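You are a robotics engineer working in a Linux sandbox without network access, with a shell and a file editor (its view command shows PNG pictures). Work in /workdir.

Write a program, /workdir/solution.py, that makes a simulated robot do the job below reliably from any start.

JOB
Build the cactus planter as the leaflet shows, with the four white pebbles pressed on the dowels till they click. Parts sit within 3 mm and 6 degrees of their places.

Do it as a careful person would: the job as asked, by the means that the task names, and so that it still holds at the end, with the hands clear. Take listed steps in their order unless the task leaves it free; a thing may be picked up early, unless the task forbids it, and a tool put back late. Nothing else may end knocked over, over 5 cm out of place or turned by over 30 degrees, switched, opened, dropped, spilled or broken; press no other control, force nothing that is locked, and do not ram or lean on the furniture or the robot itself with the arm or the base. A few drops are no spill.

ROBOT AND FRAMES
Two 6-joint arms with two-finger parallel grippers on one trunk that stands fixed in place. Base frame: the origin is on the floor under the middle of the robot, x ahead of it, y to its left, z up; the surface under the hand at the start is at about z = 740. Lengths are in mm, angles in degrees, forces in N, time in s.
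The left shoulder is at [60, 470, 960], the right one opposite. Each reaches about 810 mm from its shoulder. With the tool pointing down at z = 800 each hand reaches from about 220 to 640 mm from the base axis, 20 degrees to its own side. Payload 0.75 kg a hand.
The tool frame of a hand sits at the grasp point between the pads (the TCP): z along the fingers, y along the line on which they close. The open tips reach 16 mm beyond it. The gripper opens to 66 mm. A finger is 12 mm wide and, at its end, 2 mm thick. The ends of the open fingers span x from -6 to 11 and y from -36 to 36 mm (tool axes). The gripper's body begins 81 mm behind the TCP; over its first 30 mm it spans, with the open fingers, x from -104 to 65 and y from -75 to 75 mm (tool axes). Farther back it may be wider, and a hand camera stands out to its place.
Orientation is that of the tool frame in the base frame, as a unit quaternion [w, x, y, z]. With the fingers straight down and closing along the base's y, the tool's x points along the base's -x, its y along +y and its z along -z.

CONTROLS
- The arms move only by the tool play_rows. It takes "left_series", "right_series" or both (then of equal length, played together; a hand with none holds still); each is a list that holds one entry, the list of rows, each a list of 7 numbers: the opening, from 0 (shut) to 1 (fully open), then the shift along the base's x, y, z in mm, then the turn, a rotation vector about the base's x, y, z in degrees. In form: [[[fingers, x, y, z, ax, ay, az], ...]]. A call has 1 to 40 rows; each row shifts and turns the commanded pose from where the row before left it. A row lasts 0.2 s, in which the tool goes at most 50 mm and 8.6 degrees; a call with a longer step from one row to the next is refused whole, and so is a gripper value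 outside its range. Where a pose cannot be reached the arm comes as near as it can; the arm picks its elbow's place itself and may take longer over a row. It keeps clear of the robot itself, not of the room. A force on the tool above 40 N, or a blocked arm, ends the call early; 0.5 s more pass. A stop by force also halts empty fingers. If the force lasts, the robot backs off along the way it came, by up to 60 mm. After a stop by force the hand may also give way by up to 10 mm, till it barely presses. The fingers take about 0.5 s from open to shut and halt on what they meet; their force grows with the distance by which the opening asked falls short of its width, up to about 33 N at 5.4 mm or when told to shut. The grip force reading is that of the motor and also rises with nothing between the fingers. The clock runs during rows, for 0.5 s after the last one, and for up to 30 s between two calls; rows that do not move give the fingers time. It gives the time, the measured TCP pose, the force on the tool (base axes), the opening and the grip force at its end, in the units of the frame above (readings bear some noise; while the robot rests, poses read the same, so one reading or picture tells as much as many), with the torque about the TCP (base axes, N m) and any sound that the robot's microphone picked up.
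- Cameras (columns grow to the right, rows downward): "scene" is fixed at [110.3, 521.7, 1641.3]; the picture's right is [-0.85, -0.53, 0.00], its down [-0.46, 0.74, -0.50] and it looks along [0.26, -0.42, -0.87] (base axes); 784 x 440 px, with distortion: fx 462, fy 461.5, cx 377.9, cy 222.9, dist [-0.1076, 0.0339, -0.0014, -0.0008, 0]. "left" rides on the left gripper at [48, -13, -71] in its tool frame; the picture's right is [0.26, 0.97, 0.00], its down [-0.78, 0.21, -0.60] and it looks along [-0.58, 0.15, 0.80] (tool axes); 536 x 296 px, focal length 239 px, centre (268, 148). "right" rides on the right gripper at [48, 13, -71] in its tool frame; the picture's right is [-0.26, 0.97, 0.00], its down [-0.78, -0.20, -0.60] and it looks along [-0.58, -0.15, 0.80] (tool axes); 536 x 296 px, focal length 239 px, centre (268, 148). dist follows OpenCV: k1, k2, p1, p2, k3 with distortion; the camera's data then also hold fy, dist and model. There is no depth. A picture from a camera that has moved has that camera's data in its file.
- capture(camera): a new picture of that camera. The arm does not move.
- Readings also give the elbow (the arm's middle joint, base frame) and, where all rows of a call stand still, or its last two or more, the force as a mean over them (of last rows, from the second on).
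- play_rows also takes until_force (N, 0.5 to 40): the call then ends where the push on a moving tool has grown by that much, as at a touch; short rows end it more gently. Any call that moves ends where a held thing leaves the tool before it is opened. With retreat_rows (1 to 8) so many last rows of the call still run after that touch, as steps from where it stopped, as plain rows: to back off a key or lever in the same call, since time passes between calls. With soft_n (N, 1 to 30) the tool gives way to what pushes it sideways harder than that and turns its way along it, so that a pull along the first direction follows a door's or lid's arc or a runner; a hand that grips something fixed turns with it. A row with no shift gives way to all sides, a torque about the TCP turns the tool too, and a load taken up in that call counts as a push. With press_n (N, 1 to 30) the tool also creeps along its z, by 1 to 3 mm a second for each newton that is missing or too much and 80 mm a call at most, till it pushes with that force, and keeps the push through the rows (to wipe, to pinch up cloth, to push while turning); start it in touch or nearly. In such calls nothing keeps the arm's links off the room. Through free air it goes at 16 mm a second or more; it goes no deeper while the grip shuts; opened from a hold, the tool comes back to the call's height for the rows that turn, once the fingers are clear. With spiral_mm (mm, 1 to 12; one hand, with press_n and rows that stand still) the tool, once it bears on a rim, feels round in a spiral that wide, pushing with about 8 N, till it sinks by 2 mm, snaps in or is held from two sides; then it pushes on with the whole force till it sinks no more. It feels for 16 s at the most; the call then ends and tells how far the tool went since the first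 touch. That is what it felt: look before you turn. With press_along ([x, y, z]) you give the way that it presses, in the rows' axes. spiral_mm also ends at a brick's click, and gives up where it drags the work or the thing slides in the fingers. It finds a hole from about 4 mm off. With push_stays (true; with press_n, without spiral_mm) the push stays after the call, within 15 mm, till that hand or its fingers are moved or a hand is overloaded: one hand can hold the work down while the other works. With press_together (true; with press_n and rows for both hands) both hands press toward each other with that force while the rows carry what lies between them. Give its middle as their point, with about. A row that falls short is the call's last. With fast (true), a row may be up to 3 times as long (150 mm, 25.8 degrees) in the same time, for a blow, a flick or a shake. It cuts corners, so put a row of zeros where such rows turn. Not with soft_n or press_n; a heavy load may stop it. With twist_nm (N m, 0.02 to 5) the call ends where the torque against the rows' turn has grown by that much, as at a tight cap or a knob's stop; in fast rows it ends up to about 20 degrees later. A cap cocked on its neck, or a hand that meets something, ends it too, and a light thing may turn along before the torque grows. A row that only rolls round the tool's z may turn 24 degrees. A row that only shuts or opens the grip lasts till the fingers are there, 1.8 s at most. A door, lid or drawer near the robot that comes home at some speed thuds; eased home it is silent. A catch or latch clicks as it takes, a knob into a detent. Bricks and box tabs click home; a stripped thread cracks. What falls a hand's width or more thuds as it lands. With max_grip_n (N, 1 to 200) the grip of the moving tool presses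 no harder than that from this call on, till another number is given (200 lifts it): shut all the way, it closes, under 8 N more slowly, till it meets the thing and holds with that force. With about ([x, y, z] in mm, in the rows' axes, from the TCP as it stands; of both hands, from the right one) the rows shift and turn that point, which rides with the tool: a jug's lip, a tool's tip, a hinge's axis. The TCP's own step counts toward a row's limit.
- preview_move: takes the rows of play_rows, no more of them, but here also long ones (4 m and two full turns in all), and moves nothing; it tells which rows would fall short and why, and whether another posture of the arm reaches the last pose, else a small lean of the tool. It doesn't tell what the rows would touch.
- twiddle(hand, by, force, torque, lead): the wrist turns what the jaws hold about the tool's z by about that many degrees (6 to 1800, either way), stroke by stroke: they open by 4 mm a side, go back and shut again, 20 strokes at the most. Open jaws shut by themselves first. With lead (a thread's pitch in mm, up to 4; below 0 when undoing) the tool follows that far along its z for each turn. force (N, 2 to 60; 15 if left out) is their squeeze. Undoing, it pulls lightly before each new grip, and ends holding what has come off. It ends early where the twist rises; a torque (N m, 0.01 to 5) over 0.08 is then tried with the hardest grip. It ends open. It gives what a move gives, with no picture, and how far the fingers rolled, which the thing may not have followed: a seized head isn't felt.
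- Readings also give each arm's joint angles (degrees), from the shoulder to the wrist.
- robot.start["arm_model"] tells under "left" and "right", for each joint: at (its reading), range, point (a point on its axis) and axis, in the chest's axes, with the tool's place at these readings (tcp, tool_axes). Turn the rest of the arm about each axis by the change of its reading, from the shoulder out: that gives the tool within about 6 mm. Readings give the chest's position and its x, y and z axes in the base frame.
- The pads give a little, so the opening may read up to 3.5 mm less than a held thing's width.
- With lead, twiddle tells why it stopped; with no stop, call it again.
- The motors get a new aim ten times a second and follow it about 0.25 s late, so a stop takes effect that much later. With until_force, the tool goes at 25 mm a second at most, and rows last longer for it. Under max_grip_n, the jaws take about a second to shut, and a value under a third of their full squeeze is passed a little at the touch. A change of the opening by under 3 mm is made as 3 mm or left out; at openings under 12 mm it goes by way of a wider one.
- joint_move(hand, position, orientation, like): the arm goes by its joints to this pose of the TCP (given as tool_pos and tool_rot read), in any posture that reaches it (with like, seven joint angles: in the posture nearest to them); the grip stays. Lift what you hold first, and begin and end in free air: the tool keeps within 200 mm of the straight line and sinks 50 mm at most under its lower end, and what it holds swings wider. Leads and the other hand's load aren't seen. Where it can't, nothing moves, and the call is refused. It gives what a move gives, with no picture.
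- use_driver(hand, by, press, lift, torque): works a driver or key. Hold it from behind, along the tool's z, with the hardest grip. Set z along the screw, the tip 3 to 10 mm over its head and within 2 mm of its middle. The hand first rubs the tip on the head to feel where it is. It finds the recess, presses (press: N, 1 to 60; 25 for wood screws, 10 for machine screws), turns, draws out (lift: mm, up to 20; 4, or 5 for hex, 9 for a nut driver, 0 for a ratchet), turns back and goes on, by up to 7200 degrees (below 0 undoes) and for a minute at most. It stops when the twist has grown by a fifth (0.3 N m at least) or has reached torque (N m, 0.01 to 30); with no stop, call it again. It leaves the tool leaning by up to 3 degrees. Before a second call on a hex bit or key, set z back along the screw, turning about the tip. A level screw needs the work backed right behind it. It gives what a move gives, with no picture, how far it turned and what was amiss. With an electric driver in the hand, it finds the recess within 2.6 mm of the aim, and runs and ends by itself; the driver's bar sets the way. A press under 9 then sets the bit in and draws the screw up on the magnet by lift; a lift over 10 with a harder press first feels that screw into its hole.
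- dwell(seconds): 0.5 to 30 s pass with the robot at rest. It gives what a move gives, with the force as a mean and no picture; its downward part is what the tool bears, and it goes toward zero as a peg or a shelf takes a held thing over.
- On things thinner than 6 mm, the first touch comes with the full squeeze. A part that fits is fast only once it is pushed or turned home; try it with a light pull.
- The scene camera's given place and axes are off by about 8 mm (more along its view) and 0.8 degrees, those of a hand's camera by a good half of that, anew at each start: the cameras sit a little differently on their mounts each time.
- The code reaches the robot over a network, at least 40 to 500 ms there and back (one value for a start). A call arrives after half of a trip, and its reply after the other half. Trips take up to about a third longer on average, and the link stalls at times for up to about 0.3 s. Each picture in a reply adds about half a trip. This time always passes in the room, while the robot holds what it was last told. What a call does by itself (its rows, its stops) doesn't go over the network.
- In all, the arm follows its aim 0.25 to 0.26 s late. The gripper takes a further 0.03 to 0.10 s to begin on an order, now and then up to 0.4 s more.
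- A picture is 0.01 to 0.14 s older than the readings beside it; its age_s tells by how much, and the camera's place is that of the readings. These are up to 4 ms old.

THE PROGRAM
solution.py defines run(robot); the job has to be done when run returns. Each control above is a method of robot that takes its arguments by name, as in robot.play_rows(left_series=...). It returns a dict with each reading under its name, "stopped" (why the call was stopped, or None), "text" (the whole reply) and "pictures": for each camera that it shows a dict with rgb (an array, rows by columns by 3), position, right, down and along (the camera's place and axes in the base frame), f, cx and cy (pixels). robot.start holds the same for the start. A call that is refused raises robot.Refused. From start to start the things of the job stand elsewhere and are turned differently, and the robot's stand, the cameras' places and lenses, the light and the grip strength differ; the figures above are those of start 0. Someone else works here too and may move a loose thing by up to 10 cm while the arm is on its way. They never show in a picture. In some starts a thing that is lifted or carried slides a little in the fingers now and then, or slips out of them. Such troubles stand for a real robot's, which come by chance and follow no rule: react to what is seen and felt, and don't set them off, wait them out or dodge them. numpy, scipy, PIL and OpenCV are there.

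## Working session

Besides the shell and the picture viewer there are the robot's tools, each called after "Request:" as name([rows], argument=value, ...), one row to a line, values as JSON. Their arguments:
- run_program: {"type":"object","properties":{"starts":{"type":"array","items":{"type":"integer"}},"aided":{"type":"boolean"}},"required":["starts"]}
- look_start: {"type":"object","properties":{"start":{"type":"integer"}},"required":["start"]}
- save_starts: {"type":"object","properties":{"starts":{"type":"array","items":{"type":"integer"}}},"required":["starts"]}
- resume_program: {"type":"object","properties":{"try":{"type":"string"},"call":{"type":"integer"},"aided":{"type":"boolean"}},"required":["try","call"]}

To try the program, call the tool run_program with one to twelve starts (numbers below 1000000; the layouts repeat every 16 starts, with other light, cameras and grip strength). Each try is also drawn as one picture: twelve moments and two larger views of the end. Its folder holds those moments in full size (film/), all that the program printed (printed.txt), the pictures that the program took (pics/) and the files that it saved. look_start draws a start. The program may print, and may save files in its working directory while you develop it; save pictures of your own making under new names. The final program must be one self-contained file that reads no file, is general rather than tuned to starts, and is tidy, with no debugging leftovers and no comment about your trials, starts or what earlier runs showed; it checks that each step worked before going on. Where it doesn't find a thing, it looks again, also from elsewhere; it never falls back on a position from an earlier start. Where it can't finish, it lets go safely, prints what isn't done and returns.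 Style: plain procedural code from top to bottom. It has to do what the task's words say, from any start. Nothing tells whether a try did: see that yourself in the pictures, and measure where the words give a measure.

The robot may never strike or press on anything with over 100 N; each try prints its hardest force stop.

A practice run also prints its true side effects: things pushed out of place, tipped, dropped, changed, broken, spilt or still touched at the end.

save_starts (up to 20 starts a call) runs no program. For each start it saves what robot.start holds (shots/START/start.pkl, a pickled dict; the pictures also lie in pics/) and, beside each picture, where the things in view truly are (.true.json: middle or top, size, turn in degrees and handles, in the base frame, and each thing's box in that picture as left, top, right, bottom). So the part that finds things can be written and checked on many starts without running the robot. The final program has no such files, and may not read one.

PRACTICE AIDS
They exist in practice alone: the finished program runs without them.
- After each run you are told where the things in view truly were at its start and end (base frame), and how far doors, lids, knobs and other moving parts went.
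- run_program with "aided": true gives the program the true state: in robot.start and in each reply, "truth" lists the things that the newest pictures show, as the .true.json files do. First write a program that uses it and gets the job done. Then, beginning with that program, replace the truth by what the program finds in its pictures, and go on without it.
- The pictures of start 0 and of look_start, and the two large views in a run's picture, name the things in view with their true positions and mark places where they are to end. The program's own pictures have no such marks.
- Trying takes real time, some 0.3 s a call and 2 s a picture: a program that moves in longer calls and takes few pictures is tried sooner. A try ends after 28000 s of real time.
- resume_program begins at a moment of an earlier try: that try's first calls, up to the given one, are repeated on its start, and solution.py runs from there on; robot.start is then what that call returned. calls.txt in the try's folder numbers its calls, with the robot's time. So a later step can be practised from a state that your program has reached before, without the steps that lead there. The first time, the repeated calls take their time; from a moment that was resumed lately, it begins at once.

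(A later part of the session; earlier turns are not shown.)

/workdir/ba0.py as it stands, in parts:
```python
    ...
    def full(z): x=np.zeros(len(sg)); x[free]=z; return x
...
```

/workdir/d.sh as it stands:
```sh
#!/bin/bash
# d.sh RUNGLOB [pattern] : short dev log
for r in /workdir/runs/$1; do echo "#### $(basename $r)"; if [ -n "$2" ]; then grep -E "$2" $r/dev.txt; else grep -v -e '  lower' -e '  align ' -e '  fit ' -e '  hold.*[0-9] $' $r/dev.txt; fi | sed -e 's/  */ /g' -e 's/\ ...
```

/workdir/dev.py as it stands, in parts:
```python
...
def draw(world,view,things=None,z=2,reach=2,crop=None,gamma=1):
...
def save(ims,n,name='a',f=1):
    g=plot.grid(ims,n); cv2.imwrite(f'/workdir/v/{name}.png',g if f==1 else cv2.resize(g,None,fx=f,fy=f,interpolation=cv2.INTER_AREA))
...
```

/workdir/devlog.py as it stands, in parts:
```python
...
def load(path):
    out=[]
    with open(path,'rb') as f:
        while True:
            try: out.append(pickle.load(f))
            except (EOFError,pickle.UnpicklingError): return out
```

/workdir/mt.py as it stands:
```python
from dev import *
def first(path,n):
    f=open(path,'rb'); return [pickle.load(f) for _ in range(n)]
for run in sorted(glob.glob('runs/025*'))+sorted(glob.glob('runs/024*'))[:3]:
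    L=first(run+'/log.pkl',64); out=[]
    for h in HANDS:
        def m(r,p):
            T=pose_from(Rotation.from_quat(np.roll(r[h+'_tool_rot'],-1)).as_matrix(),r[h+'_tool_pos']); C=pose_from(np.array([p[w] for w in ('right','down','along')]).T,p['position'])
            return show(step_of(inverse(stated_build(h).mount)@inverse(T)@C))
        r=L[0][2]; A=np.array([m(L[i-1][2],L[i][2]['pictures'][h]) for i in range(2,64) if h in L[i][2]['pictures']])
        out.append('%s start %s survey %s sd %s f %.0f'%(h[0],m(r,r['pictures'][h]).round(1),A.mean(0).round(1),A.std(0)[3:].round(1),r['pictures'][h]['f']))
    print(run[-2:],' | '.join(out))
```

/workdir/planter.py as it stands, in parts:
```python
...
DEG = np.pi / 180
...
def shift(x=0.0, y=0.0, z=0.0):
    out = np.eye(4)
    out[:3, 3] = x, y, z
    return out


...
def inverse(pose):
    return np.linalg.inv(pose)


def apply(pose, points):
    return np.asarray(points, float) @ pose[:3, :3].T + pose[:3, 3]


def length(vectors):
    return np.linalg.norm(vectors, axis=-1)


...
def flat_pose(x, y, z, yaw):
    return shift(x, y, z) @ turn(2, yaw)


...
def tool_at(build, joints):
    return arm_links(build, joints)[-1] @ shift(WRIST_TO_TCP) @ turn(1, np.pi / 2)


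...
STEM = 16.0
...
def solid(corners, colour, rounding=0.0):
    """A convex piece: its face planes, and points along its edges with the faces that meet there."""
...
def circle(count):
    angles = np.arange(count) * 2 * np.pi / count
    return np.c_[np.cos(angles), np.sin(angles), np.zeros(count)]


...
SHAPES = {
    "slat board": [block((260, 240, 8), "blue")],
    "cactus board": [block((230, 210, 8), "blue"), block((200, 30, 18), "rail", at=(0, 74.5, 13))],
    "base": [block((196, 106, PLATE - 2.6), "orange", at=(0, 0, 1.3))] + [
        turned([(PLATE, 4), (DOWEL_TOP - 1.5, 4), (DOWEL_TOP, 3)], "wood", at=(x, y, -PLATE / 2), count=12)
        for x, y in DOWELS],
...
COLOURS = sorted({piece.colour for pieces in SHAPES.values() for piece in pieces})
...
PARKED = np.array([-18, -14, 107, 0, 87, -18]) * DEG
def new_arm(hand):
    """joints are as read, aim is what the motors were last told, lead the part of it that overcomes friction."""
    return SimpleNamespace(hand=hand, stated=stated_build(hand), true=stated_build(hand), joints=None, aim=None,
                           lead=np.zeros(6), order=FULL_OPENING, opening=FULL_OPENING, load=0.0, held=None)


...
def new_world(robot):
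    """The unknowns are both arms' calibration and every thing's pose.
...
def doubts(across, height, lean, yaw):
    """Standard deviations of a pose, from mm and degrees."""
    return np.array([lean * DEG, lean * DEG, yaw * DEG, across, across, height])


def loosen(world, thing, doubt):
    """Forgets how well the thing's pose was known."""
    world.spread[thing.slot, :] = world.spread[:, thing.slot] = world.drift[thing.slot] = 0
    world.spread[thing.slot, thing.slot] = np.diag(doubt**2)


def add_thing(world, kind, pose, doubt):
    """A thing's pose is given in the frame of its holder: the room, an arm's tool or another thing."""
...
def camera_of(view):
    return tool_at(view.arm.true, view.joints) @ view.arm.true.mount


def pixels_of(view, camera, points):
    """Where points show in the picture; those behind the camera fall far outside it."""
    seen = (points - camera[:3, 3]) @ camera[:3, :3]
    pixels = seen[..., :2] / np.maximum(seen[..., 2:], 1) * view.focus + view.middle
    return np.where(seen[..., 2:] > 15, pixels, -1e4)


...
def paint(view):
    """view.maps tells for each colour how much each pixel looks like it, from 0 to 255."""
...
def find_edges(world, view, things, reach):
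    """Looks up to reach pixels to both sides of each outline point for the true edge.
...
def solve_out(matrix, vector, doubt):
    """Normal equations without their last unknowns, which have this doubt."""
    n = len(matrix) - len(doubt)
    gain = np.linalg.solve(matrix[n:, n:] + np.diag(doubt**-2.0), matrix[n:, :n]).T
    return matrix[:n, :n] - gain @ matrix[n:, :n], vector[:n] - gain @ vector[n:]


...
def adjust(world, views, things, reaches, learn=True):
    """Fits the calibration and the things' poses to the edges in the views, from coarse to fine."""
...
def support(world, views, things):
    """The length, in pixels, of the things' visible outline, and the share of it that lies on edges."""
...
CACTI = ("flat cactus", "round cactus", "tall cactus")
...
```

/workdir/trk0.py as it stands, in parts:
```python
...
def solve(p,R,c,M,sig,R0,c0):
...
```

```bash
cd /workdir; cat t.py t7.py; cat col.py; ls runs | tail -30
```

```text
from dev import *
import layouts
def saved(s):
    world=new_world(SimpleNamespace(start=devlog.load(glob.glob(f'runs/00[78]_start{s}')[0]+'/log.pkl')[0][2]))
    arms,world.things,world.spread,world.clutter=pickle.load(open(f'v/w{s}.pkl','rb')); world.base=world.things[2]; world.seats=leaflet()
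    for h,a in world.arms.items(): a.joints=PARKED.copy(); a.true=arms[h].true; a.table_colour=arms[h].table_colour
    return world
if __name__=='__main__':
  ims=[]
  for s in range(32,48):
    world=saved(s); t0=time.time(); things=[(t.kind,t.pose) for t in world.things]; extra=[]; out=[]
    for k in range(3):
        sites,costs=ranked_sites(world)
        site=next((site for site in sites[costs < costs[-1] - 1][:30] if can_drag(world, site)), None)
        if site is None: break
        clear=[t for t in loose_parts(world) if in_the_way(world,t,site[None])[0]]
        out.append('stay %.1f -> reach %.1f %s'%(costs[-1],site_costs(world,site[None])[0],[t.kind for t in clear])); extra.append(('base',site)); world.base.pose=site
    print(s%16,'%.1f s'%(time.time()-t0),'end %.1f'%costs[-1],out)
    ims.append(layouts.top(things,str(s%16),extra=extra))
  save(ims,4)
from t import *
for s in (33,35,36,40,42,43,32,37):
    w=saved(s); w.base.pose=w.base.pose@turn(2,np.pi)
    for a in w.arms.values(): a.joints=PARKED.copy()
    t0=time.process_time(); sites,costs=ranked_sites(w); site=sites[0]; way=best_way(w,w.base,site[None],np.zeros(1)); t1=time.process_time()
    B=[t for t in loose_parts(w) if in_the_way(w,t,site[None])[0] or not proper(t)]
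    print(s,'drag cost %.1f'%way.cost,'%.1fs'%(t1-t0))
    for t in B:
        if 'slat' in t.kind or t.kind=='pebble' and proper(t): continue
        t0=time.process_time(); G=stopovers(w,t,site); way=best_way(w,t,*G)
        print('   ',t.kind,t.pose[:3,3],'%.0f'%(lean_of(t.pose)/DEG),'cost %.1f'%way.cost,np.sort(np.unique(G[1]))[:3],*([way.goal[:3,3],'%.0f'%(lean_of(way.goal)/DEG),np.arcsin(-way.tool[2,0])/DEG//1,np.arcsin(-(way.goal@way.hold)[2,0])/DEG//1] if np.isfinite(way.cost) else []),'%.1fs'%(time.process_time()-t0))
"""collects cactus views: (kind, truth, world-frame camera, rgb, opening, held) into v/cacti.pkl"""
from dev import *
out=[]
for run in sorted(glob.glob('runs/025_*')):
    L=devlog.load(run+'/log.pkl'); states=sorted(int(p.split('_')[-1][:-4]) for p in glob.glob(run+'/state_*.pkl'))
    w=None; cur=None
    for n,(name,kw,r,t) in enumerate(L):
        s=max([x for x in states if x<=n],default=None)
        if s is None: continue
        if s!=cur: w=pickle.load(open(f'{run}/state_{s}.pkl','rb')); cur=s
        if 'left_tool_pos' in r: note(w,r)
        for h,p in r['pictures'].items():
            v=new_view(w.arms[h],p); cam=camera_of(v)
            for t in r['truth']:
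                if 'cactus' in t['name'] and 'board' not in t['name']:
                    c=np.array(t['centre']); d=length(cam[:3,3]-c); px=pixels_of(v,cam,c)
                    if d<200 and 20<px[0]<516 and 15<px[1]<250:
                        if not hasattr(v,'clear'): mask_fingers(v)
                        out.append(dict(run=run[-2:],n=n,kind=KIND[t['name']],truth=t,cam=cam,rgb=v.rgb,clear=v.clear.astype(np.float16),opening=v.opening,d=d,px=px,hand=h,table=w.arms[h].table_colour,focus=v.focus,middle=v.middle))
pickle.dump(out,open('v/cacti.pkl','wb')); print(len(out))
ims=[]
for k in CACTI:
    S=sorted([o for o in out if o['kind']==k and o['d']<100 and o['opening']<30],key=lambda o:o['run']); seen=set()
    for o in S:
        if o['run'] in seen or len(seen)==5: continue
        seen.add(o['run']); im=cv2.getRectSubPix(o['rgb'][...,::-1].copy(),(130,200),(float(o['px'][0]),float(o['px'][1]+10))); ims.append(cv2.resize((255*(im/255.)**.7).astype(np.uint8),None,fx=2.2,fy=2.2,interpolation=cv2.INTER_CUBIC))
    ims+=[ims[-1]*0]*(5-len(seen))
save(ims,5)
018_start46
019_start46
020_start48
020_start51
020_start53
020_start54
020_start58
020_start59
021_start35
021_start36
021_start40
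021_start42
021_start43
021_start46
022_start36
023_start36
024_start35
024_start38
024_start40
024_start42
024_start43
024_start46
025_start64
025_start65
025_start66
025_start67
025_start68
025_start69
025_start70
025_start71
```

```bash
cd /workdir; python mt.py; cat dev.py; python - <<'E'
import devlog
L=devlog.load('runs/025_start66/log.pkl')
import collections
print(collections.Counter((n,tuple(r['pictures'].keys())) for n,k,r,t in L))
print(L[0][2].keys())
E
```

```text
64 l start [ 0.   0.1  0.1  0.6  0.2 -0.1] survey [-0.   0.  -0.   0.1  0.2 -0.3] sd [0.5 0.3 0.2] f 239 | r start [-0.   0.1  0.   0.3  0.9  2.1] survey [ 0.  -0.  -0.1 -0.  -0.1  1.6] sd [0.5 0.9 0.3] f 239
65 l start [ 0.  -0.  -0.1 -0.2  0.5 -0.1] survey [-0.  -0.  -0.   0.   0.1 -0.2] sd [0.6 0.5 0.3] f 239 | r start [ 0.   0.  -0.1 -1.1 -3.7 -0.1] survey [-0.   0.  -0.1 -0.2 -3.1  0.1] sd [0.7 0.8 0.4] f 239
66 l start [-0.1 -0.  -0.1 -0.1  0.6 -0. ] survey [ 0.  -0.   0.1  0.1  0.  -0.2] sd [0.5 0.5 0.6] f 239 | r start [-0.1  0.  -0.  -1.1 -0.7  0. ] survey [-0.   0.  -0.  -0.2  0.1  0.2] sd [0.8 0.5 0.5] f 239
67 l start [-0.1 -0.   0.1  0.6  0.3 -0.2] survey [ 0.  -0.   0.1  0.1  0.2 -0.3] sd [0.5 0.2 0.3] f 239 | r start [-0.   0.   0.1  0.1  0.6  5. ] survey [-0.   0.  -0.  -0.1 -0.   4.5] sd [0.6 1.  0.3] f 239
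68 l start [ 0.  -0.1  0.1  0.2  0.9  0.4] survey [-0.  -0.   0.   0.   0.1 -0.3] sd [0.4 0.8 0.3] f 239 | r start [ 0.1 -0.1 -0.  -1.4  0.2  0.5] survey [-0.  -0.  -0.  -0.1  0.2  0.1] sd [1.2 0.5 0.5] f 239
69 l start [ 0.1  0.  -0.  -0.2 -0.2 -0.2] survey [ 0.   0.   0.   0.1 -0.  -0.2] sd [0.5 0.5 0.4] f 239 | r start [ 0.  -0.1 -0.   0.9 -0.3  0.2] survey [-0.   0.  -0.  -0.1 -0.2  0.4] sd [0.7 0.6 0.3] f 239
70 l start [-0.  -0.  -0.  -0.5  0.1 -0.1] survey [ 0.   0.   0.   0.2  0.  -0.1] sd [0.6 0.2 0.5] f 239 | r start [-0.  -0.  -0.  -0.1 -0.7 -0.1] survey [ 0.   0.  -0.  -0.3 -0.   0.1] sd [0.5 0.8 0.4] f 239
71 l start [-0.1  0.   0.1 -0.3 -0.4 -0.3] survey [-0.  -0.   0.1  0.  -0.1 -0. ] sd [0.5 0.4 0.2] f 239 | r start [-0.   0.1  0.2  0.5 -0.5 -0. ] survey [ 0.  -0.   0.  -0.1 -0.1  0.4] sd [0.6 0.8 0.4] f 239
35 l start [-0.1  0.  -0.   0.3  0.6  0.1] survey [ 0.  -0.   0.1  0.   0.3 -0.2] sd [0.3 0.4 0.2] f 239 | r start [-0.1  0.  -0.  -0.6  0.6  0.8] survey [ 0.   0.  -0.  -0.1  0.1  0.3] sd [0.5 0.9 0.4] f 239
38 l start [ 0.   0.  -0.   0.8  0.4  0.1] survey [-0.  -0.  -0.1  0.1  0.2 -0.4] sd [0.7 0.3 0.2] f 239 | r start [ 0.1  0.  -0.1 -0.1  1.2  1. ] survey [-0.   0.  -0.1  0.1  0.   0.4] sd [0.6 1.1 0.4] f 239
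40 l start [-0.  -0.   0.   0.   0.6  4. ] survey [ 0.  -0.   0.1  0.1  0.1  3.9] sd [0.5 0.5 0.4] f 239 | r start [ 0.   0.1 -0.  -1.1 -0.3  0.2] survey [-0.   0.   0.  -0.   0.1  0.2] sd [0.9 0.4 0.3] f 239
import os
os.environ['OPENBLAS_NUM_THREADS']='1'
from planter import *
import devlog, plot, pickle, glob, time, json
np.set_printoptions(precision=2,suppress=True,linewidth=200)
KIND={'planter base':'base','gravel bed':'bed','pebble finial':'pebble','round pebble cactus':'round cactus','tall pebble cactus':'tall cactus','flat pebble cactus':'flat cactus'}
def truth_of(L):
    D={}
    for n,kw,r,t in L:
        for t in r.get('truth',[]):
            if 'yaw' in t and KIND.get(t['name'],t['name']) in SHAPES: D.setdefault((t['name'],tuple(t['centre'])),t)
    return list(D.values())
def true_pose(t):
    k=KIND.get(t['name'],t['name']); C=CORNERS[k]
    z=t['foot_top_z'][0]-C[:,2].min()+2.6*(k=='base') if t['tilt']<1 else t['centre'][2]
    return k,flat_pose(*t['centre'][:2],z,t['yaw']*DEG)
def load(path):
    L=devlog.load(path+'/log.pkl'); world=new_world(SimpleNamespace(start=L[0][2])); views=[]
    for n,kw,r,t in L[1:]:
        if 'left_tool_pos' in r: note(world,r)
        for h,p in r['pictures'].items():
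            if h in HANDS: views.append(new_view(world.arms[h],p))
    return world,views,truth_of(L)
def draw(world,view,things=None,z=2,reach=2,crop=None,gamma=1):
    things=things or world.things
    im=cv2.resize((255*(view.rgb[...,::-1]/255.)**gamma).astype(np.uint8),None,fx=z,fy=z,interpolation=cv2.INTER_CUBIC)
    e=find_edges(world,view,things,reach)
    for p,n,o,t in zip(e.pixels,e.normals,e.off,e.trust):
        a=((p+.5)*z-.5)*16; b=((p+n*o+.5)*z-.5)*16
        cv2.circle(im,tuple(a.astype(int)),int(10+2*z),(0,255,0) if t>0 and abs(o)<1 else (0,0,255) if t==0 else (255,0,255),-1,cv2.LINE_AA,4)
        if t>0: cv2.line(im,tuple(a.astype(int)),tuple(b.astype(int)),(255,0,255),1,cv2.LINE_AA,4)
    if crop is not None:
        c=(pixels_of(view,camera_of(view),crop[0])*z).astype(int); w=crop[1]; im=cv2.copyMakeBorder(im,w,w,w,w,0); c=np.clip(c,0,[536*z,296*z]); im=im[c[1]:c[1]+2*w,c[0]:c[0]+2*w]
    return im
def save(ims,n,name='a',f=1):
    g=plot.grid(ims,n); cv2.imwrite(f'/workdir/v/{name}.png',g if f==1 else cv2.resize(g,None,fx=f,fy=f,interpolation=cv2.INTER_AREA))
def jac(build,q):
    L=arm_links(build,q); o=tool_at(build,q)[:3,3]
    return np.array([twists(l,o)[:,ax]*(1 if ax==1 else build.side) for l,ax in zip(L,(2,1,1,0,1,0))]).T
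def fits(run):
    D=pickle.load(open(f'/workdir/runs/{run}/fits.pkl','rb')); return lambda n: pickle.loads(D[n])
def show(step): return step/([DEG]*3+[1]*3)
Counter({('play_rows', ()): 880, ('capture', ('left',)): 248, ('capture', ('right',)): 143, ('joint_move', ()): 2, ('start', ('scene', 'right', 'left')): 1})
dict_keys(['stopped', 'text', 'time', 'left_tool_pos', 'left_tool_rot', 'left_ft_force', 'left_ft_torque', 'left_gripper_width', 'left_gripper_force', 'left_joint angles', 'left_elbow', 'right_tool_pos', 'right_tool_rot', 'right_ft_force', 'right_ft_torque', 'right_gripper_width', 'right_gripper_force', 'right_joint angles', 'right_elbow', 'chest position', 'chest axes', 'truth', 'pictures', 'arm_model'])
```

```bash
cd /workdir; ./d.sh '025*' '> .*(cactus|bed)| grip (1|2[6-9]|3|4|5)' | cut -c1-120 | grep -v aligned | head -120; cat lumpfit.py | head -60
```

```text
#### 025_start64
 grip 49.6 of 50.0 tilt 21.0 joints [27.86 25.89 109.21 26.81 40.77 -86.75]
 > gripped 535 bed true-mine [-0.3 1.2 -0.5] z 774.0 tilt 0 /0 dyaw 0 
 > FAILED 559 bed true-mine [-5.1 -0.2 0.2] z 798.0 tilt 12 /1 dyaw -1 
 > FAILED 583 bed true-mine [-2.3 -0.7 3.2] z 798.0 tilt 12 /0 dyaw -0 
 > FAILED 604 bed true-mine [0.5 -0.7 4.6] z 798.0 tilt 12 /2 dyaw -1 
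 > FAILED 629 bed true-mine [1.2 -1.1 4.8] z 797.0 tilt 12 /3 dyaw -0 
 grip 49.6 of 50.0 tilt -21.0 joints [31.59 23.35 114.36 27.94 33.55 103.59]
 > gripped 653 bed true-mine [-0.7 1.2 0.7] z 774.0 tilt 0 /1 dyaw 1 
 > SEATED 684 bed true-mine [-1.2 0.9 1.] z 784.0 tilt 0 /0 dyaw 0 
 grip 27.3 of 28.5 tilt 35.0 joints [-3.3 34.48 106.97 47.78 48.73 -123.81]
 > gripped 699 round cactus true-mine [-1.7 0.3 1.2] z 766.0 tilt 0 /1 dyaw -2 
 > SEATED 726 round cactus true-mine [-2.7 1. 0.6] z 819.0 tilt 0 /0 dyaw -3 
 grip 16.5 of 17.6 tilt 21.0 joints [39.39 21.81 123.1 14.94 52.7 -150.14]
 > gripped 740 flat cactus true-mine [-0.6 3.2 1.6] z 772.0 tilt 2 /1 dyaw 2 
 > SEATED 764 flat cactus true-mine [-1.7 2.3 0.6] z 825.0 tilt 0 /0 dyaw 2 
#### 025_start65
 grip 49.9 of 50.0 tilt 0.0 joints [8.13 25.87 105.75 -4.14 48.95 105.49]
 > gripped 758 bed true-mine [10.1 1.5 -0.1] z 774.0 tilt 0 /2 dyaw -0 
 > FAILED 786 bed true-mine [-13.8 -0.8 7.4] z 798.0 tilt 12 /2 dyaw 0 
 > FAILED 811 bed true-mine [-17.6 -0.7 6.7] z 798.0 tilt 12 /2 dyaw -0 
 > FAILED 838 bed true-mine [-17.6 -0.9 7.3] z 798.0 tilt 12 /2 dyaw 1 
 > FAILED 863 bed true-mine [-14.8 -0.2 8.5] z 798.0 tilt 12 /1 dyaw 1 
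 grip 49.9 of 50.0 tilt 0.0 joints [48.03 29.46 101.51 -3.35 48.99 140.55]
 > gripped 890 bed true-mine [-9.6 -2.7 -0.1] z 766.0 tilt 0 /1 dyaw 0 
 > FAILED 915 bed true-mine [15.8 0.8 3.] z 798.0 tilt 12 /4 dyaw -1 
 > FAILED 939 bed true-mine [16.2 0.1 3.4] z 798.0 tilt 12 /6 dyaw -0 
 > FAILED 963 bed true-mine [18.4 0.1 4.3] z 798.0 tilt 12 /2 dyaw 0 
 > FAILED 985 bed true-mine [23.6 0.4 8.4] z 798.0 tilt 12 /7 dyaw 1 
 grip 49.6 of 50.0 tilt 0.0 joints [54.38 37.07 87.11 -3.34 55.4 127.21]
 > gripped 1013 bed true-mine [17.9 12.6 0.4] z 766.0 tilt 0 /1 dyaw -0 
 > FAILED 1043 bed true-mine [-22.3 0.3 10.8] z 799.0 tilt 13 /3 dyaw -0 
 > FAILED 1067 bed true-mine [-23.8 -0.9 12.] z 799.0 tilt 13 /1 dyaw -0 
 > FAILED 1092 bed true-mine [-22.9 -0.5 12.9] z 799.0 tilt 13 /1 dyaw -0 
 > SEATED 1120 bed true-mine [-22.4 2.1 16.] z 799.0 tilt 13 /0 dyaw -1 
 grip 27.0 of 28.5 tilt 21.0 joints [8.88 49.41 69.46 19.53 55.88 -84.11]
 > gripped 1135 round cactus true-mine [-3.3 1.2 0.8] z 766.0 tilt 1 /1 dyaw -7 
 > FAILED 1158 round cactus true-mine [5.4 -0.8 15.5] z 852.0 tilt 27 /1 dyaw -12 
 > FAILED 1176 round cactus true-mine [7.4 -0.2 12.7] z 852.0 tilt 27 /3 dyaw -13 
 > FAILED 1193 round cactus true-mine [7.7 -0.6 12.5] z 852.0 tilt 25 /0 dyaw -12 
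 > FAILED 1212 round cactus true-mine [7.1 0.5 12.2] z 852.0 tilt 25 /1 dyaw -12 
 grip 19.7 of 20.5 tilt 21.0 joints [56.57 48.29 69.75 -26.43 61.67 95.06]
 > gripped 1252 tall cactus true-mine [-1. -0.5 0.7] z 776.0 tilt 3 /1 dyaw 3 
 > SEATED 1275 tall cactus true-mine [9.3 -0.5 2.6] z 831.0 tilt 79 /0 dyaw 56 
 grip 17.7 of 22.62 tilt 28.0 joints [35.03 67.26 33.96 -30.34 68.08 71.89]
 > gripped 1290 flat cactus true-mine [-0.7 -1. 1.1] z 772.0 tilt 1 /2 dyaw 12 
#### 025_start66
 grip 49.7 of 50.0 tilt -14.0 joints [35.73 32.98 94.22 -15.84 61.9 -45.33]
 > gripped 1032 bed true-mine [0.1 -0.5 0.8] z 774.0 tilt 0 /0 dyaw 0 
 > SEATED 1059 bed true-mine [-0.9 0.7 0.9] z 784.0 tilt 0 /0 dyaw -0 
 grip 27.3 of 28.56 tilt 28.0 joints [-1.33 36.93 96.61 36.01 45.32 -100.23]
 > gripped 1073 round cactus true-mine [-1.7 2.4 1.8] z 766.0 tilt 0 /1 dyaw 4 
 > SEATED 1098 round cactus true-mine [-0.8 1.4 0.6] z 819.0 tilt 0 /0 dyaw 4 
 grip 19.6 of 21.29 tilt 21.0 joints [38.75 36.15 91.97 -17.83 33.51 37.1]
 > gripped 1113 tall cactus true-mine [-1.3 0.5 2.4] z 785.0 tilt 0 /1 dyaw -14 
 > SEATED 1138 tall cactus true-mine [-0.4 -0.8 0.5] z 829.0 tilt 0 /0 dyaw -14 
 grip 17.8 of 19.02 tilt 49.0 joints [35.63 67.02 44.22 35.51 26.01 -40.33]
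 > gripped 1154 flat cactus true-mine [3.2 0.6 1.1] z 772.0 tilt 2 /1 dyaw 1 
 grip 16.4 of 17.6 tilt 28.0 joints [62.61 35.13 99.68 -44.47 41.14 100.83]
 > gripped 1186 flat cactus true-mine [0.9 -0.6 1.7] z 772.0 tilt 2 /1 dyaw -2 
 > SEATED 1211 flat cactus true-mine [0.6 -0.1 0.7] z 825.0 tilt 0 /0 dyaw -2 
#### 025_start67
 grip 49.6 of 50.0 tilt -35.0 joints [25.03 41.31 85.86 47.4 50.33 83.06]
 > gripped 610 bed true-mine [-0.2 -0.1 0.7] z 774.0 tilt 0 /0 dyaw -0 
 > SEATED 640 bed true-mine [-3.1 1.9 1.] z 784.0 tilt 0 /0 dyaw -0 
 grip 19.2 of 20.74 tilt 35.0 joints [27.08 48.88 73.67 -39.45 57.67 101.6]
 > gripped 655 tall cactus true-mine [8.9 0.6 1.4] z 776.0 tilt 1 /0 dyaw 8 
 grip 19.2 of 20.5 tilt 35.0 joints [61.07 55.41 58.42 -33.62 48.96 67.83]
 > gripped 756 tall cactus true-mine [-0.5 -0. 0.7] z 784.0 tilt 1 /0 dyaw 12 
 > SEATED 782 tall cactus true-mine [-1.2 0.1 0.4] z 829.0 tilt 0 /0 dyaw 12 
 grip 28.6 of 30.74 tilt 49.0 joints [54.29 46.06 90.01 -35.85 80.9 147.03]
 > gripped 798 round cactus true-mine [-1.8 0. 1.] z 766.0 tilt 1 /1 dyaw -10 
 > FAILED 816 round cactus true-mine [-6. 1.1 0.6] z 836.0 tilt 2 /0 dyaw -11 
 > FAILED 833 round cactus true-mine [-5.5 2. -0.7] z 835.0 tilt 1 /0 dyaw -11 
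 > FAILED 852 round cactus true-mine [-5.8 1.4 0.4] z 836.0 tilt 1 /1 dyaw -11 
 grip 29.0 of 30.05 tilt 28.0 joints [46.01 61.73 45.14 22.74 51.43 -46.32]
 > gripped 885 round cactus true-mine [1.2 1.4 0.8] z 773.0 tilt 1 /1 dyaw -13 
 > SEATED 909 round cactus true-mine [-0.4 -0.1 0.7] z 819.0 tilt 0 /0 dyaw -10 
 grip 16.4 of 19.02 tilt 42.0 joints [37.06 66.09 42.31 30.75 36.15 -45.14]
 > gripped 932 flat cactus true-mine [0.6 0.8 1.9] z 772.0 tilt 1 /2 dyaw 10 
 > SEATED 956 flat cactus true-mine [0.5 1.6 0.8] z 825.0 tilt 0 /0 dyaw 10 
#### 025_start68
 grip 50.0 of 50.0 tilt 21.0 joints [30.01 35.02 91.81 23.89 46.32 -74.6]
 > gripped 564 bed true-mine [-1.1 0.8 -0.1] z 774.0 tilt 0 /0 dyaw 0 
 > SEATED 595 bed true-mine [-0.7 0.2 0.8] z 784.0 tilt 0 /0 dyaw -0 
 grip 16.6 of 17.6 tilt 21.0 joints [29.24 52.36 62.95 -24.43 61.13 86.8]
 > gripped 610 flat cactus true-mine [-2.4 0.9 1.2] z 772.0 tilt 4 /1 dyaw -1 
 > SEATED 636 flat cactus true-mine [-2.7 -0. 0.6] z 825.0 tilt 0 /0 dyaw -0 
 > gripped 652 tall cactus true-mine [-2.7 -0.7 -0.1] z 776.0 tilt 3 /1 dyaw -13 
 > SEATED 680 tall cactus true-mine [-1.2 0.5 0.4] z 829.0 tilt 0 /0 dyaw -14 
 grip 27.4 of 28.5 tilt -35.0 joints [21.87 31.67 114.51 38.69 56.6 41.57]
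 > gripped 695 round cactus true-mine [-4.9 1.2 1.1] z 766.0 tilt 1 /1 dyaw 1 
 > SEATED 725 round cactus true-mine [-1.6 0.3 0.7] z 819.0 tilt 0 /0 dyaw 1 
#### 025_start69
 grip 49.6 of 50.0 tilt -7.0 joints [29.12 33.76 91.59 -6.98 59.87 -58.47]
 > gripped 783 bed true-mine [-2.9 -1.2 0.8] z 774.0 tilt 0 /0 dyaw -0 
 > SEATED 813 bed true-mine [-0.9 1.6 1.1] z 784.0 tilt 0 /0 dyaw -0 
 > gripped 829 tall cactus true-mine [-0.8 0.6 1.] z 776.0 tilt 2 /1 dyaw -4 
 > SEATED 853 tall cactus true-mine [-0.5 0.6 0.4] z 829.0 tilt 0 /0 dyaw -4 
 grip 17.2 of 19.02 tilt 28.0 joints [19.81 41.13 87.12 -35.69 39.62 74.18]
 > gripped 868 flat cactus true-mine [-0.7 -2.9 1.6] z 772.0 tilt 1 /1 dyaw -4 
 > FAILED 888 flat cactus true-mine [-2.2 2.5 0.1] z 841.0 tilt 2 /0 dyaw -8 
 > FAILED 907 flat cactus true-mine [-2.3 2.7 -0.2] z 841.0 tilt 2 /0 dyaw -9 
 > FAILED 924 flat cactus true-mine [-2. 3.5 1.] z 842.0 tilt 2 /0 dyaw -9 
 > FAILED 940 flat cactus true-mine [-2.5 3. -0.] z 841.0 tilt 2 /0 dyaw -10 
 grip 17.2 of 19.02 tilt 28.0 joints [44.45 36.42 96.38 40.43 39.27 -88.56]
 > gripped 970 flat cactus true-mine [-1.8 2.9 0.9] z 772.0 tilt 2 /1 dyaw -2 
 > FAILED 986 flat cactus true-mine [-1.8 3.8 0.4] z 841.0 tilt 2 /1 dyaw -4 
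 > FAILED 1003 flat cactus true-mine [-2.2 3.5 0.6] z 841.0 tilt 2 /1 dyaw -6 
 > FAILED 1023 flat cactus true-mine [-1.5 3. 1.4] z 842.0 tilt 2 /1 dyaw -7 
 > FAILED 1040 flat cactus true-mine [-1.7 3.2 0.6] z 841.0 tilt 3 /0 dyaw -8 
#### 025_start70
 grip 49.7 of 50.0 tilt -14.0 joints [31.36 34.96 90.3 -10.97 62.48 -52.34]
 > gripped 602 bed true-mine [0.4 -2.2 0.3] z 774.0 tilt 0 /0 dyaw -0 
 > FAILED 625 bed true-mine [1.4 -0.1 1.2] z 797.0 tilt 0 /0 dyaw 0 
 > SEATED 653 bed true-mine [-0.1 -1.2 1.1] z 784.0 tilt 0 /0 dyaw 0 
 grip 16.6 of 17.6 tilt 28.0 joints [35.38 49.86 69.25 -5.48 33.26 14.59]
 > gripped 668 flat cactus true-mine [-0.8 -1.3 0.7] z 771.0 tilt 0 /0 dyaw -1 
 > SEATED 692 flat cactus true-mine [0.4 -1.7 0.8] z 825.0 tilt 0 /0 dyaw -1 
 grip 19.6 of 20.74 tilt 28.0 joints [30.55 25.44 116.76 30.21 57. -143.55]
from closeups import *
from scipy.optimize import least_squares
import planter, sys
def verts(kind,x,N=24):
    """x: radii of rings, then half height scale, then harmonics"""
    zs=Z[kind]; r=x[:len(zs)]; h=x[len(zs):]
    a=np.arange(N)*2*np.pi/N
    f=1+sum(h[2+2*k]*np.cos((k+1)*a)+h[3+2*k]*np.sin((k+1)*a) for k in range(3))
    zz=np.where(zs>0,zs*(1+h[0]),zs*(1+h[1]))
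    return np.vstack([np.c_[ri*f*np.cos(a),ri*f*np.sin(a)*OV[kind],np.full(N,z)] for ri,z in zip(r,zz)])
U=np.array([-1,-.9,-.7,-.4,0,.4,.7,.9,1])
Z={'pebble':U*10,'round cactus':U*16,'tall cactus':U*27.5,'flat cactus':U*22}
OV={'pebble':1,'round cactus':29/31,'tall cactus':21/24,'flat cactus':18/33}
R0=np.array([.45,.66,.85,.97,1,.93,.74,.47,.18])
X0={'pebble':np.array([8.6,9.6,10.8,11.6,11.8,11.6,10.8,9.6,8.6]),'round cactus':R0*15.5,'tall cactus':R0*12,'flat cactus':R0*16.5}
def gather(kind):
    out=[]
    for s in (48,51,53,54,58,59):
        w,C=closeups(f'020_start{s}')
        for t,vs in C:
            if KIND.get(t['name'])==kind and t['tilt']<1:
                th=min([th for th in w.things if th.kind==kind],key=lambda th:length(th.pose[:2,3]-t['centre'][:2]))
                z=750+8*(t['centre'][2]>755) if kind=='pebble' else t['foot_top_z'][0]+STEM-Z[kind][0]
                th.pose=flat_pose(*th.pose[:2,3],z,t['yaw']*DEG); out.append((w,th,vs,t))
    return out
def fit(kind):
    D=gather(kind); x=np.r_[X0[kind],np.zeros(8)]; x0=x.copy(); col=SHAPES[kind][0].colour; rest=SHAPES[kind][1:]
    for it in range(4):
        SHAPES[kind]=[solid(verts(kind,x),col)]+rest; E=[]
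        for i,(w,th,vs,t) in enumerate(D):
            loosen(w,th,doubts(2,.1 if kind=='pebble' else .5,.1,.1)); adjust(w,vs,[th],[6,3.9,3,2],False)
            for v in vs:
                e=find_edges(w,v,[th],2.5); m=(e.trust>.3)&(e.colour==COLOURS.index(col))
                if m.sum()>8: E.append((i,v,camera_of(v),th.pose.copy(),e.normals[m],((e.pixels+e.normals*e.off[:,None])*e.normals).sum(1)[m],e.scale[m],np.sqrt(e.trust*np.minimum(e.span/3,1))[m]))
        def res(p):
            V=verts(kind,p[:len(x)]); o=[]
            for i,v,cam,pose,n,d,sc,wt in E:
                px=pixels_of(v,cam,apply(pose,V)+np.r_[p[len(x)+2*i:len(x)+2*i+2],0]); o.append(((px@n.T).max(0)-d)/sc*wt)
            return np.r_[np.concatenate(o),(p[:len(x)]-x0)*np.r_[np.full(9,.3),5,5,100,100,1,1,1,1]]
        r0=res(np.r_[x,np.zeros(2*len(D))]); s=least_squares(res,np.r_[x,np.zeros(2*len(D))],loss='cauchy',f_scale=.4,max_nfev=12,diff_step=None,x_scale=np.r_[np.ones(9),np.full(8,.08),np.ones(2*len(D))]); x=s.x[:len(x)]
        print(kind,len(D),len(E),'mad %.2f -> %.2f'%(np.median(abs(r0)),np.median(abs(s.fun))),x[:9],(x[9:]*100).round(1),flush=True)
    print([ (t['foot_top_z'],t['size']) for w,th,vs,t in D][:2], np.ptp(verts(kind,x),axis=0))
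    return D
if __name__=='__main__':
    ims=[]
    for kind in Z:
        D=fit(kind)
        for w,th,vs,t in D[:2]:
            for v in (vs*3)[:3]: ims.append(draw(w,v,[th],z=3,crop=(th.pose[:3,3],128)))
    save(ims,6)
```

```bash
cd /workdir; cat > lump2.py <<'E'
"""lumpy shape fit on v/cacti.pkl"""
from dev import *
import sys, planter
from scipy.optimize import least_squares
from scipy.sparse import lil_matrix
D=pickle.load(open('v/cacti.pkl','rb'))
def mk(o):
    arm=new_arm(o['hand']); arm.table_colour=o['table']; arm.true.mount=inverse(tool_at(arm.true,PARKED))@o['cam']; arm.slot=slice(0,20)
    v=SimpleNamespace(arm=arm,joints=PARKED,opening=o['opening'],rgb=o['rgb'],focus=o['focus'],middle=o['middle'],clear=o['clear'].astype(np.float32)); paint(v); return v
if __name__=='__main__':
    import collections
    for k in CACTI:
        S=[o for o in D if o['kind']==k and o['truth']['tilt']<=1]
        print(k,len(S),collections.Counter(int(o['d']//30*30) for o in S)); print(S[0]['truth'])
        # azimuth of the view in the cactus frame, elevation
        A=[]
        for o in S:
            r=o['cam'][:3,3]-o['truth']['centre']; A.append(((np.degrees(np.arctan2(r[1],r[0]))-o['truth']['yaw'])%360,np.degrees(np.arcsin(r[2]/length(r)))))
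        A=np.array(A); print(np.histogram2d(A[:,1],A[:,0],[np.arange(0,91,15),np.arange(0,361,30)])[0].astype(int))
        print(sorted({o['truth']['yaw'] for o in S}))
E
python lump2.py
```

```text
flat cactus 154 Counter({120: 51, 150: 45, 180: 23, 90: 18, 60: 17})
{'name': 'flat pebble cactus', 'centre': [255.0, -254.0, 771.0], 'size': [34.0, 18.0, 63.0], 'yaw': -4.0, 'tilt': 0, 'foot_top_z': [740.0, 803.0]}
[[ 0  0  0  0  0  0  0  0  0  0  2  0]
 [ 1  0  0  1  0  0  5  1  0  1  4  0]
 [ 3  1  3  5  2  2  2  5  3  0  6 18]
 [ 8  4  2  3  5  7  4  0  2  0  0 12]
 [ 3  4  2  3  7  3  3  3  0  3  7  2]
 [ 0  0  0  0  0  2  0  0  0  0  0  0]]
[-164.0, -156.0, -155.0, -103.0, -79.0, -67.0, -64.0, -55.0, -54.0, -53.0, -49.0, -47.0, -11.0, -10.0, -4.0, -2.0, 2.0, 43.0, 44.0, 50.0, 104.0, 122.0, 133.0, 143.0, 162.0, 163.0, 172.0]
round cactus 141 Counter({120: 37, 150: 36, 90: 35, 60: 18, 180: 15})
{'name': 'round pebble cactus', 'centre': [481.0, -391.0, 765.0], 'size': [32.0, 29.0, 51.0], 'yaw': -102.0, 'tilt': 0, 'foot_top_z': [740.0, 791.0]}
[[ 0  0  0  0  0  0  1  0  0  0  0  0]
 [ 0  3  0  0  0  0  2  0  8  2  2 10]
 [ 4  0  9  1  1  1  1  0  0  0 11 13]
 [ 7  2  1  0  2  2  0  5  1  1  6 10]
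 [ 4  0  2  0  2  1  3  1  3  4  2  4]
 [ 0  3  5  0  0  0  0  0  0  0  1  0]]
[-164.0, -152.0, -143.0, -142.0, -141.0, -140.0, -129.0, -114.0, -108.0, -107.0, -106.0, -105.0, -102.0, -89.0, -88.0, -50.0, -49.0, -48.0, -47.0, -46.0, -38.0, 23.0, 24.0, 41.0, 169.0, 170.0]
tall cactus 322 Counter({150: 107, 120: 98, 180: 67, 90: 32, 60: 18})
{'name': 'tall pebble cactus', 'centre': [420.0, -73.0, 775.0], 'size': [25.0, 21.0, 71.0], 'yaw': 154.0, 'tilt': 0, 'foot_top_z': [740.0, 811.0]}
[[ 0  1  0  3  3  0  1  0  0  0  0  0]
 [ 6  3  1  3  2  1  7  2  0  0  0  0]
 [19  9 12  6 29 38  7  1  2  1  2 13]
 [ 9 10  8  6 22  3  7  8  5  6  3  5]
 [ 3  0  5  4 10  4  0  2  5  4  2  3]
 [ 2  6  5  0  0  0  1  1  0  0  0  0]]
[-180.0, -179.0, -173.0, -172.0, -171.0, -144.0, -143.0, -56.0, -55.0, -49.0, 0.0, 29.0, 30.0, 41.0, 44.0, 45.0, 113.0, 114.0, 130.0, 131.0, 154.0, 161.0, 162.0]
```

```bash
cd /workdir; cat > lump3.py <<'E'
from lump2 import *
planter.say=lambda *a:0
N=24; A=np.arange(N)*2*np.pi/N
U=np.array([-1,-.9,-.7,-.4,0,.4,.7,.9,1]); R0=np.array([.64,.78,.91,.98,1,.93,.77,.51,.18])
DIM={'round cactus':(31.6,28.5,32,'lime','pink'),'tall cactus':(24.7,20.5,55,'green',None),'flat cactus':(33.5,17.6,44,'teal','yellow')}
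KS=(1,2,3,4); DG=3
def pieces(kind,x):
    W,Dp,H,col,fl=DIM[kind]; r=x[:9]; h=x[9:9+len(KS)*2*DG].reshape(len(KS),2,DG); e=x[9+len(KS)*2*DG:]
    basis=np.array([U**0,U,1.5*U**2-.5])[:DG]
    f=1+sum(np.outer(h[i,0]@basis,np.cos(k*A))+np.outer(h[i,1]@basis,np.sin(k*A)) for i,k in enumerate(KS))
    z=-H/2+e[1]+(U+1)/2*(H+e[0]-e[1])
    body=np.dstack([r[:,None]*f*np.cos(A)*W/2,r[:,None]*f*np.sin(A)*Dp/2,z[:,None]+0*A]).reshape(-1,3)
    ring=lambda z,r:circle(16)*r+[0,0,z]
    out=[body,np.r_[ring(-H/2-16,e[2]-e[3]),ring(-H/2-15,e[2]),ring(-H/2+2,e[2])]]
    if fl: out.append(np.r_[ring(H/2+e[4],e[5]),ring(H/2+e[6],e[7])]+[e[8],e[9],0])
    return out
def fit(kind,harm=.3):
    W,Dp,H,col,fl=DIM[kind]; cols=[col,'wood']+[fl]*bool(fl)
    S=[o for o in D if o['kind']==kind and o['truth']['tilt']<=1 and o['d']<185][::2 if kind=='tall cactus' else 1]
    x0=np.r_[R0,np.zeros(len(KS)*2*DG),0,0,3.8,.3,-1.5,3,2.5,7,0,0]; x=x0.copy()
    sd=np.r_[np.full(9,.1),np.full(len(KS)*2*DG,.03),1.5,1.5,.3,.3,1,1,1,1,1,1]
    items=[]
    for o in S:
        v=mk(o); w=new_world(SimpleNamespace(start=START)); w.arms={'a':v.arm}; w.spread[:40,:40]=np.eye(40)*1e-12; t=o['truth']
        th=add_thing(w,kind,flat_pose(*t['centre'][:2],t['foot_top_z'][0]+STEM+H/2,t['yaw']*DEG),doubts(2,2,.1,.1)); items.append((w,v,th,o))
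    for it in range(4):
        SHAPES[kind]=[solid(p,c) for p,c in zip(pieces(kind,x),cols)]; E=[]
        for w,v,th,o in items:
            loosen(w,th,doubts(2,2,.3,.1)); adjust(w,[v],[th],[10,6,3.9,3] if it==0 else [3.9,3,2],False)
            seen,share=support(w,[v],[th]); o['share']=share
            if share<.4 or seen<60: continue
            e=find_edges(w,v,[th],2.5); parts=[]
            for k,c in enumerate(cols):
                m=(e.trust>.3)&(e.colour==COLOURS.index(c))
                if m.sum()>2: parts.append((k,e.normals[m],((e.pixels+e.normals*e.off[:,None])*e.normals).sum(1)[m],e.scale[m],np.sqrt(e.trust*np.minimum(e.span/3,1))[m]))
            E.append((v,camera_of(v),th.pose.copy(),parts))
        # Gauss-Newton with the per-view shifts solved out
        def res(P,item,dp):
            v,cam,pose,parts=item; pose=shift(*dp[:3])@pose
            return np.concatenate([((pixels_of(v,cam,apply(pose,P[k]))@n.T).max(0)-d)/sc+dp[3] for k,n,d,sc,wt in parts])
        for gn in range(2):
            P0=pieces(kind,x); Ps=[pieces(kind,x+np.eye(len(x))[i]*sd[i]*.05) for i in range(len(x))]
            M=np.diag(sd**-2.); b=(x-x0)/sd**2; allr=[]
            for item in E:
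                wt=np.concatenate([p[4] for p in item[3]]); z=np.zeros(4); r=res(P0,item,z); allr.append(r)
                J=np.column_stack([(res(P,item,z)-r)/(s*.05) for P,s in zip(Ps,sd)]+[(res(P0,item,np.eye(4)[i]*.05)-r)/.05 for i in range(4)])
                W2=wt**2/(1+(r/.6)**2)**2/.5**2/3
                m,s=solve_out(J.T@(J*W2[:,None]),J.T@(W2*r),np.array([1.5,1.5,1.5,.1])); M+=m; b+=s
            x=x-np.linalg.solve(M,b)
        print(kind,len(E),'of',len(S),'mad %.3f'%np.median(abs(np.concatenate(allr))),'share %.2f'%np.median([o['share'] for o in S]),flush=True)
    print(x[:9]); print((x[9:9+len(KS)*2*DG]*100).reshape(len(KS)*2,DG).round(1).T); print(x[9+len(KS)*2*DG:]); print(np.ptp(np.vstack(pieces(kind,x)),axis=0))
    pickle.dump(x,open(f'v/lump_{kind[:4]}.pkl','wb'))
    return items
START=pickle.load(open('runs/025_start66/log.pkl','rb'))[2]
if __name__=='__main__':
    ims=[]
    for k in CACTI:
        items=fit(k); items.sort(key=lambda i:i[3]['d'])
        for w,v,th,o in items[:30:5]: ims.append(draw(w,v,[th],z=2,crop=(th.pose[:3,3],140),gamma=.7))
    save(ims,6)
E
time python lump3.py
```

```text
flat cactus 108 of 134 mad 0.284 share 0.77
flat cactus 111 of 134 mad 0.183 share 0.86
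flat cactus 113 of 134 mad 0.154 share 0.88
flat cactus 113 of 134 mad 0.145 share 0.87
[0.71 0.83 0.93 0.98 1.   0.94 0.79 0.57 0.33]
[[ 3.3  1.1  0.1 -0.1  2.1 -1.3 -0.   0.3]
 [ 0.2 -0.1 -0.4 -0.1  0.5  0.1  0.1  0.1]
 [ 0.1  0.6 -0.2  0.6  0.4  0.  -0.1 -0.2]]
[-2.52  0.68  3.92  0.7  -2.37  2.85  2.05  6.96  0.02 -0.06]
[33.6  17.59 62.05]
round cactus 115 of 127 mad 0.249 share 0.81
round cactus 117 of 127 mad 0.169 share 0.90
round cactus 117 of 127 mad 0.156 share 0.91
round cactus 117 of 127 mad 0.149 share 0.92
[0.7  0.83 0.93 0.98 1.01 0.94 0.79 0.56 0.23]
[[-2.3 -1.4 -0.3 -0.2 -1.5 -3.2  0.3 -0.1]
 [-0.2 -0.2 -0.2  0.1  0.3  0.5 -0.6 -1.2]
 [-0.1 -0.1 -0.8  0.3  0.4  0.4 -0.1 -0.1]]
[-2.27  0.43  3.97  0.74 -2.    2.26  2.11  6.97  0.04 -0.04]
[31.96 28.78 50.11]
tall cactus 86 of 132 mad 0.290 share 0.68
tall cactus 90 of 132 mad 0.203 share 0.75
tall cactus 90 of 132 mad 0.175 share 0.75
tall cactus 90 of 132 mad 0.162 share 0.75
[0.71 0.83 0.93 0.99 1.   0.94 0.78 0.56 0.31]
[[ 2.   1.6 -0.4 -0.5  2.7 -0.2 -0.1  0.3]
 [ 0.4 -0.5 -0.7  0.4  0.   0.2  0.3 -0.1]
 [-1.   0.4  0.1  0.5  0.8 -0.9 -0.7 -0.1]]
[-0.59  0.57  3.91  0.58 -1.5   3.    2.5   7.    0.    0.  ]
[24.61 20.6  70.41]
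real	0m30.202s
user	0m29.129s
sys	0m1.048s
```

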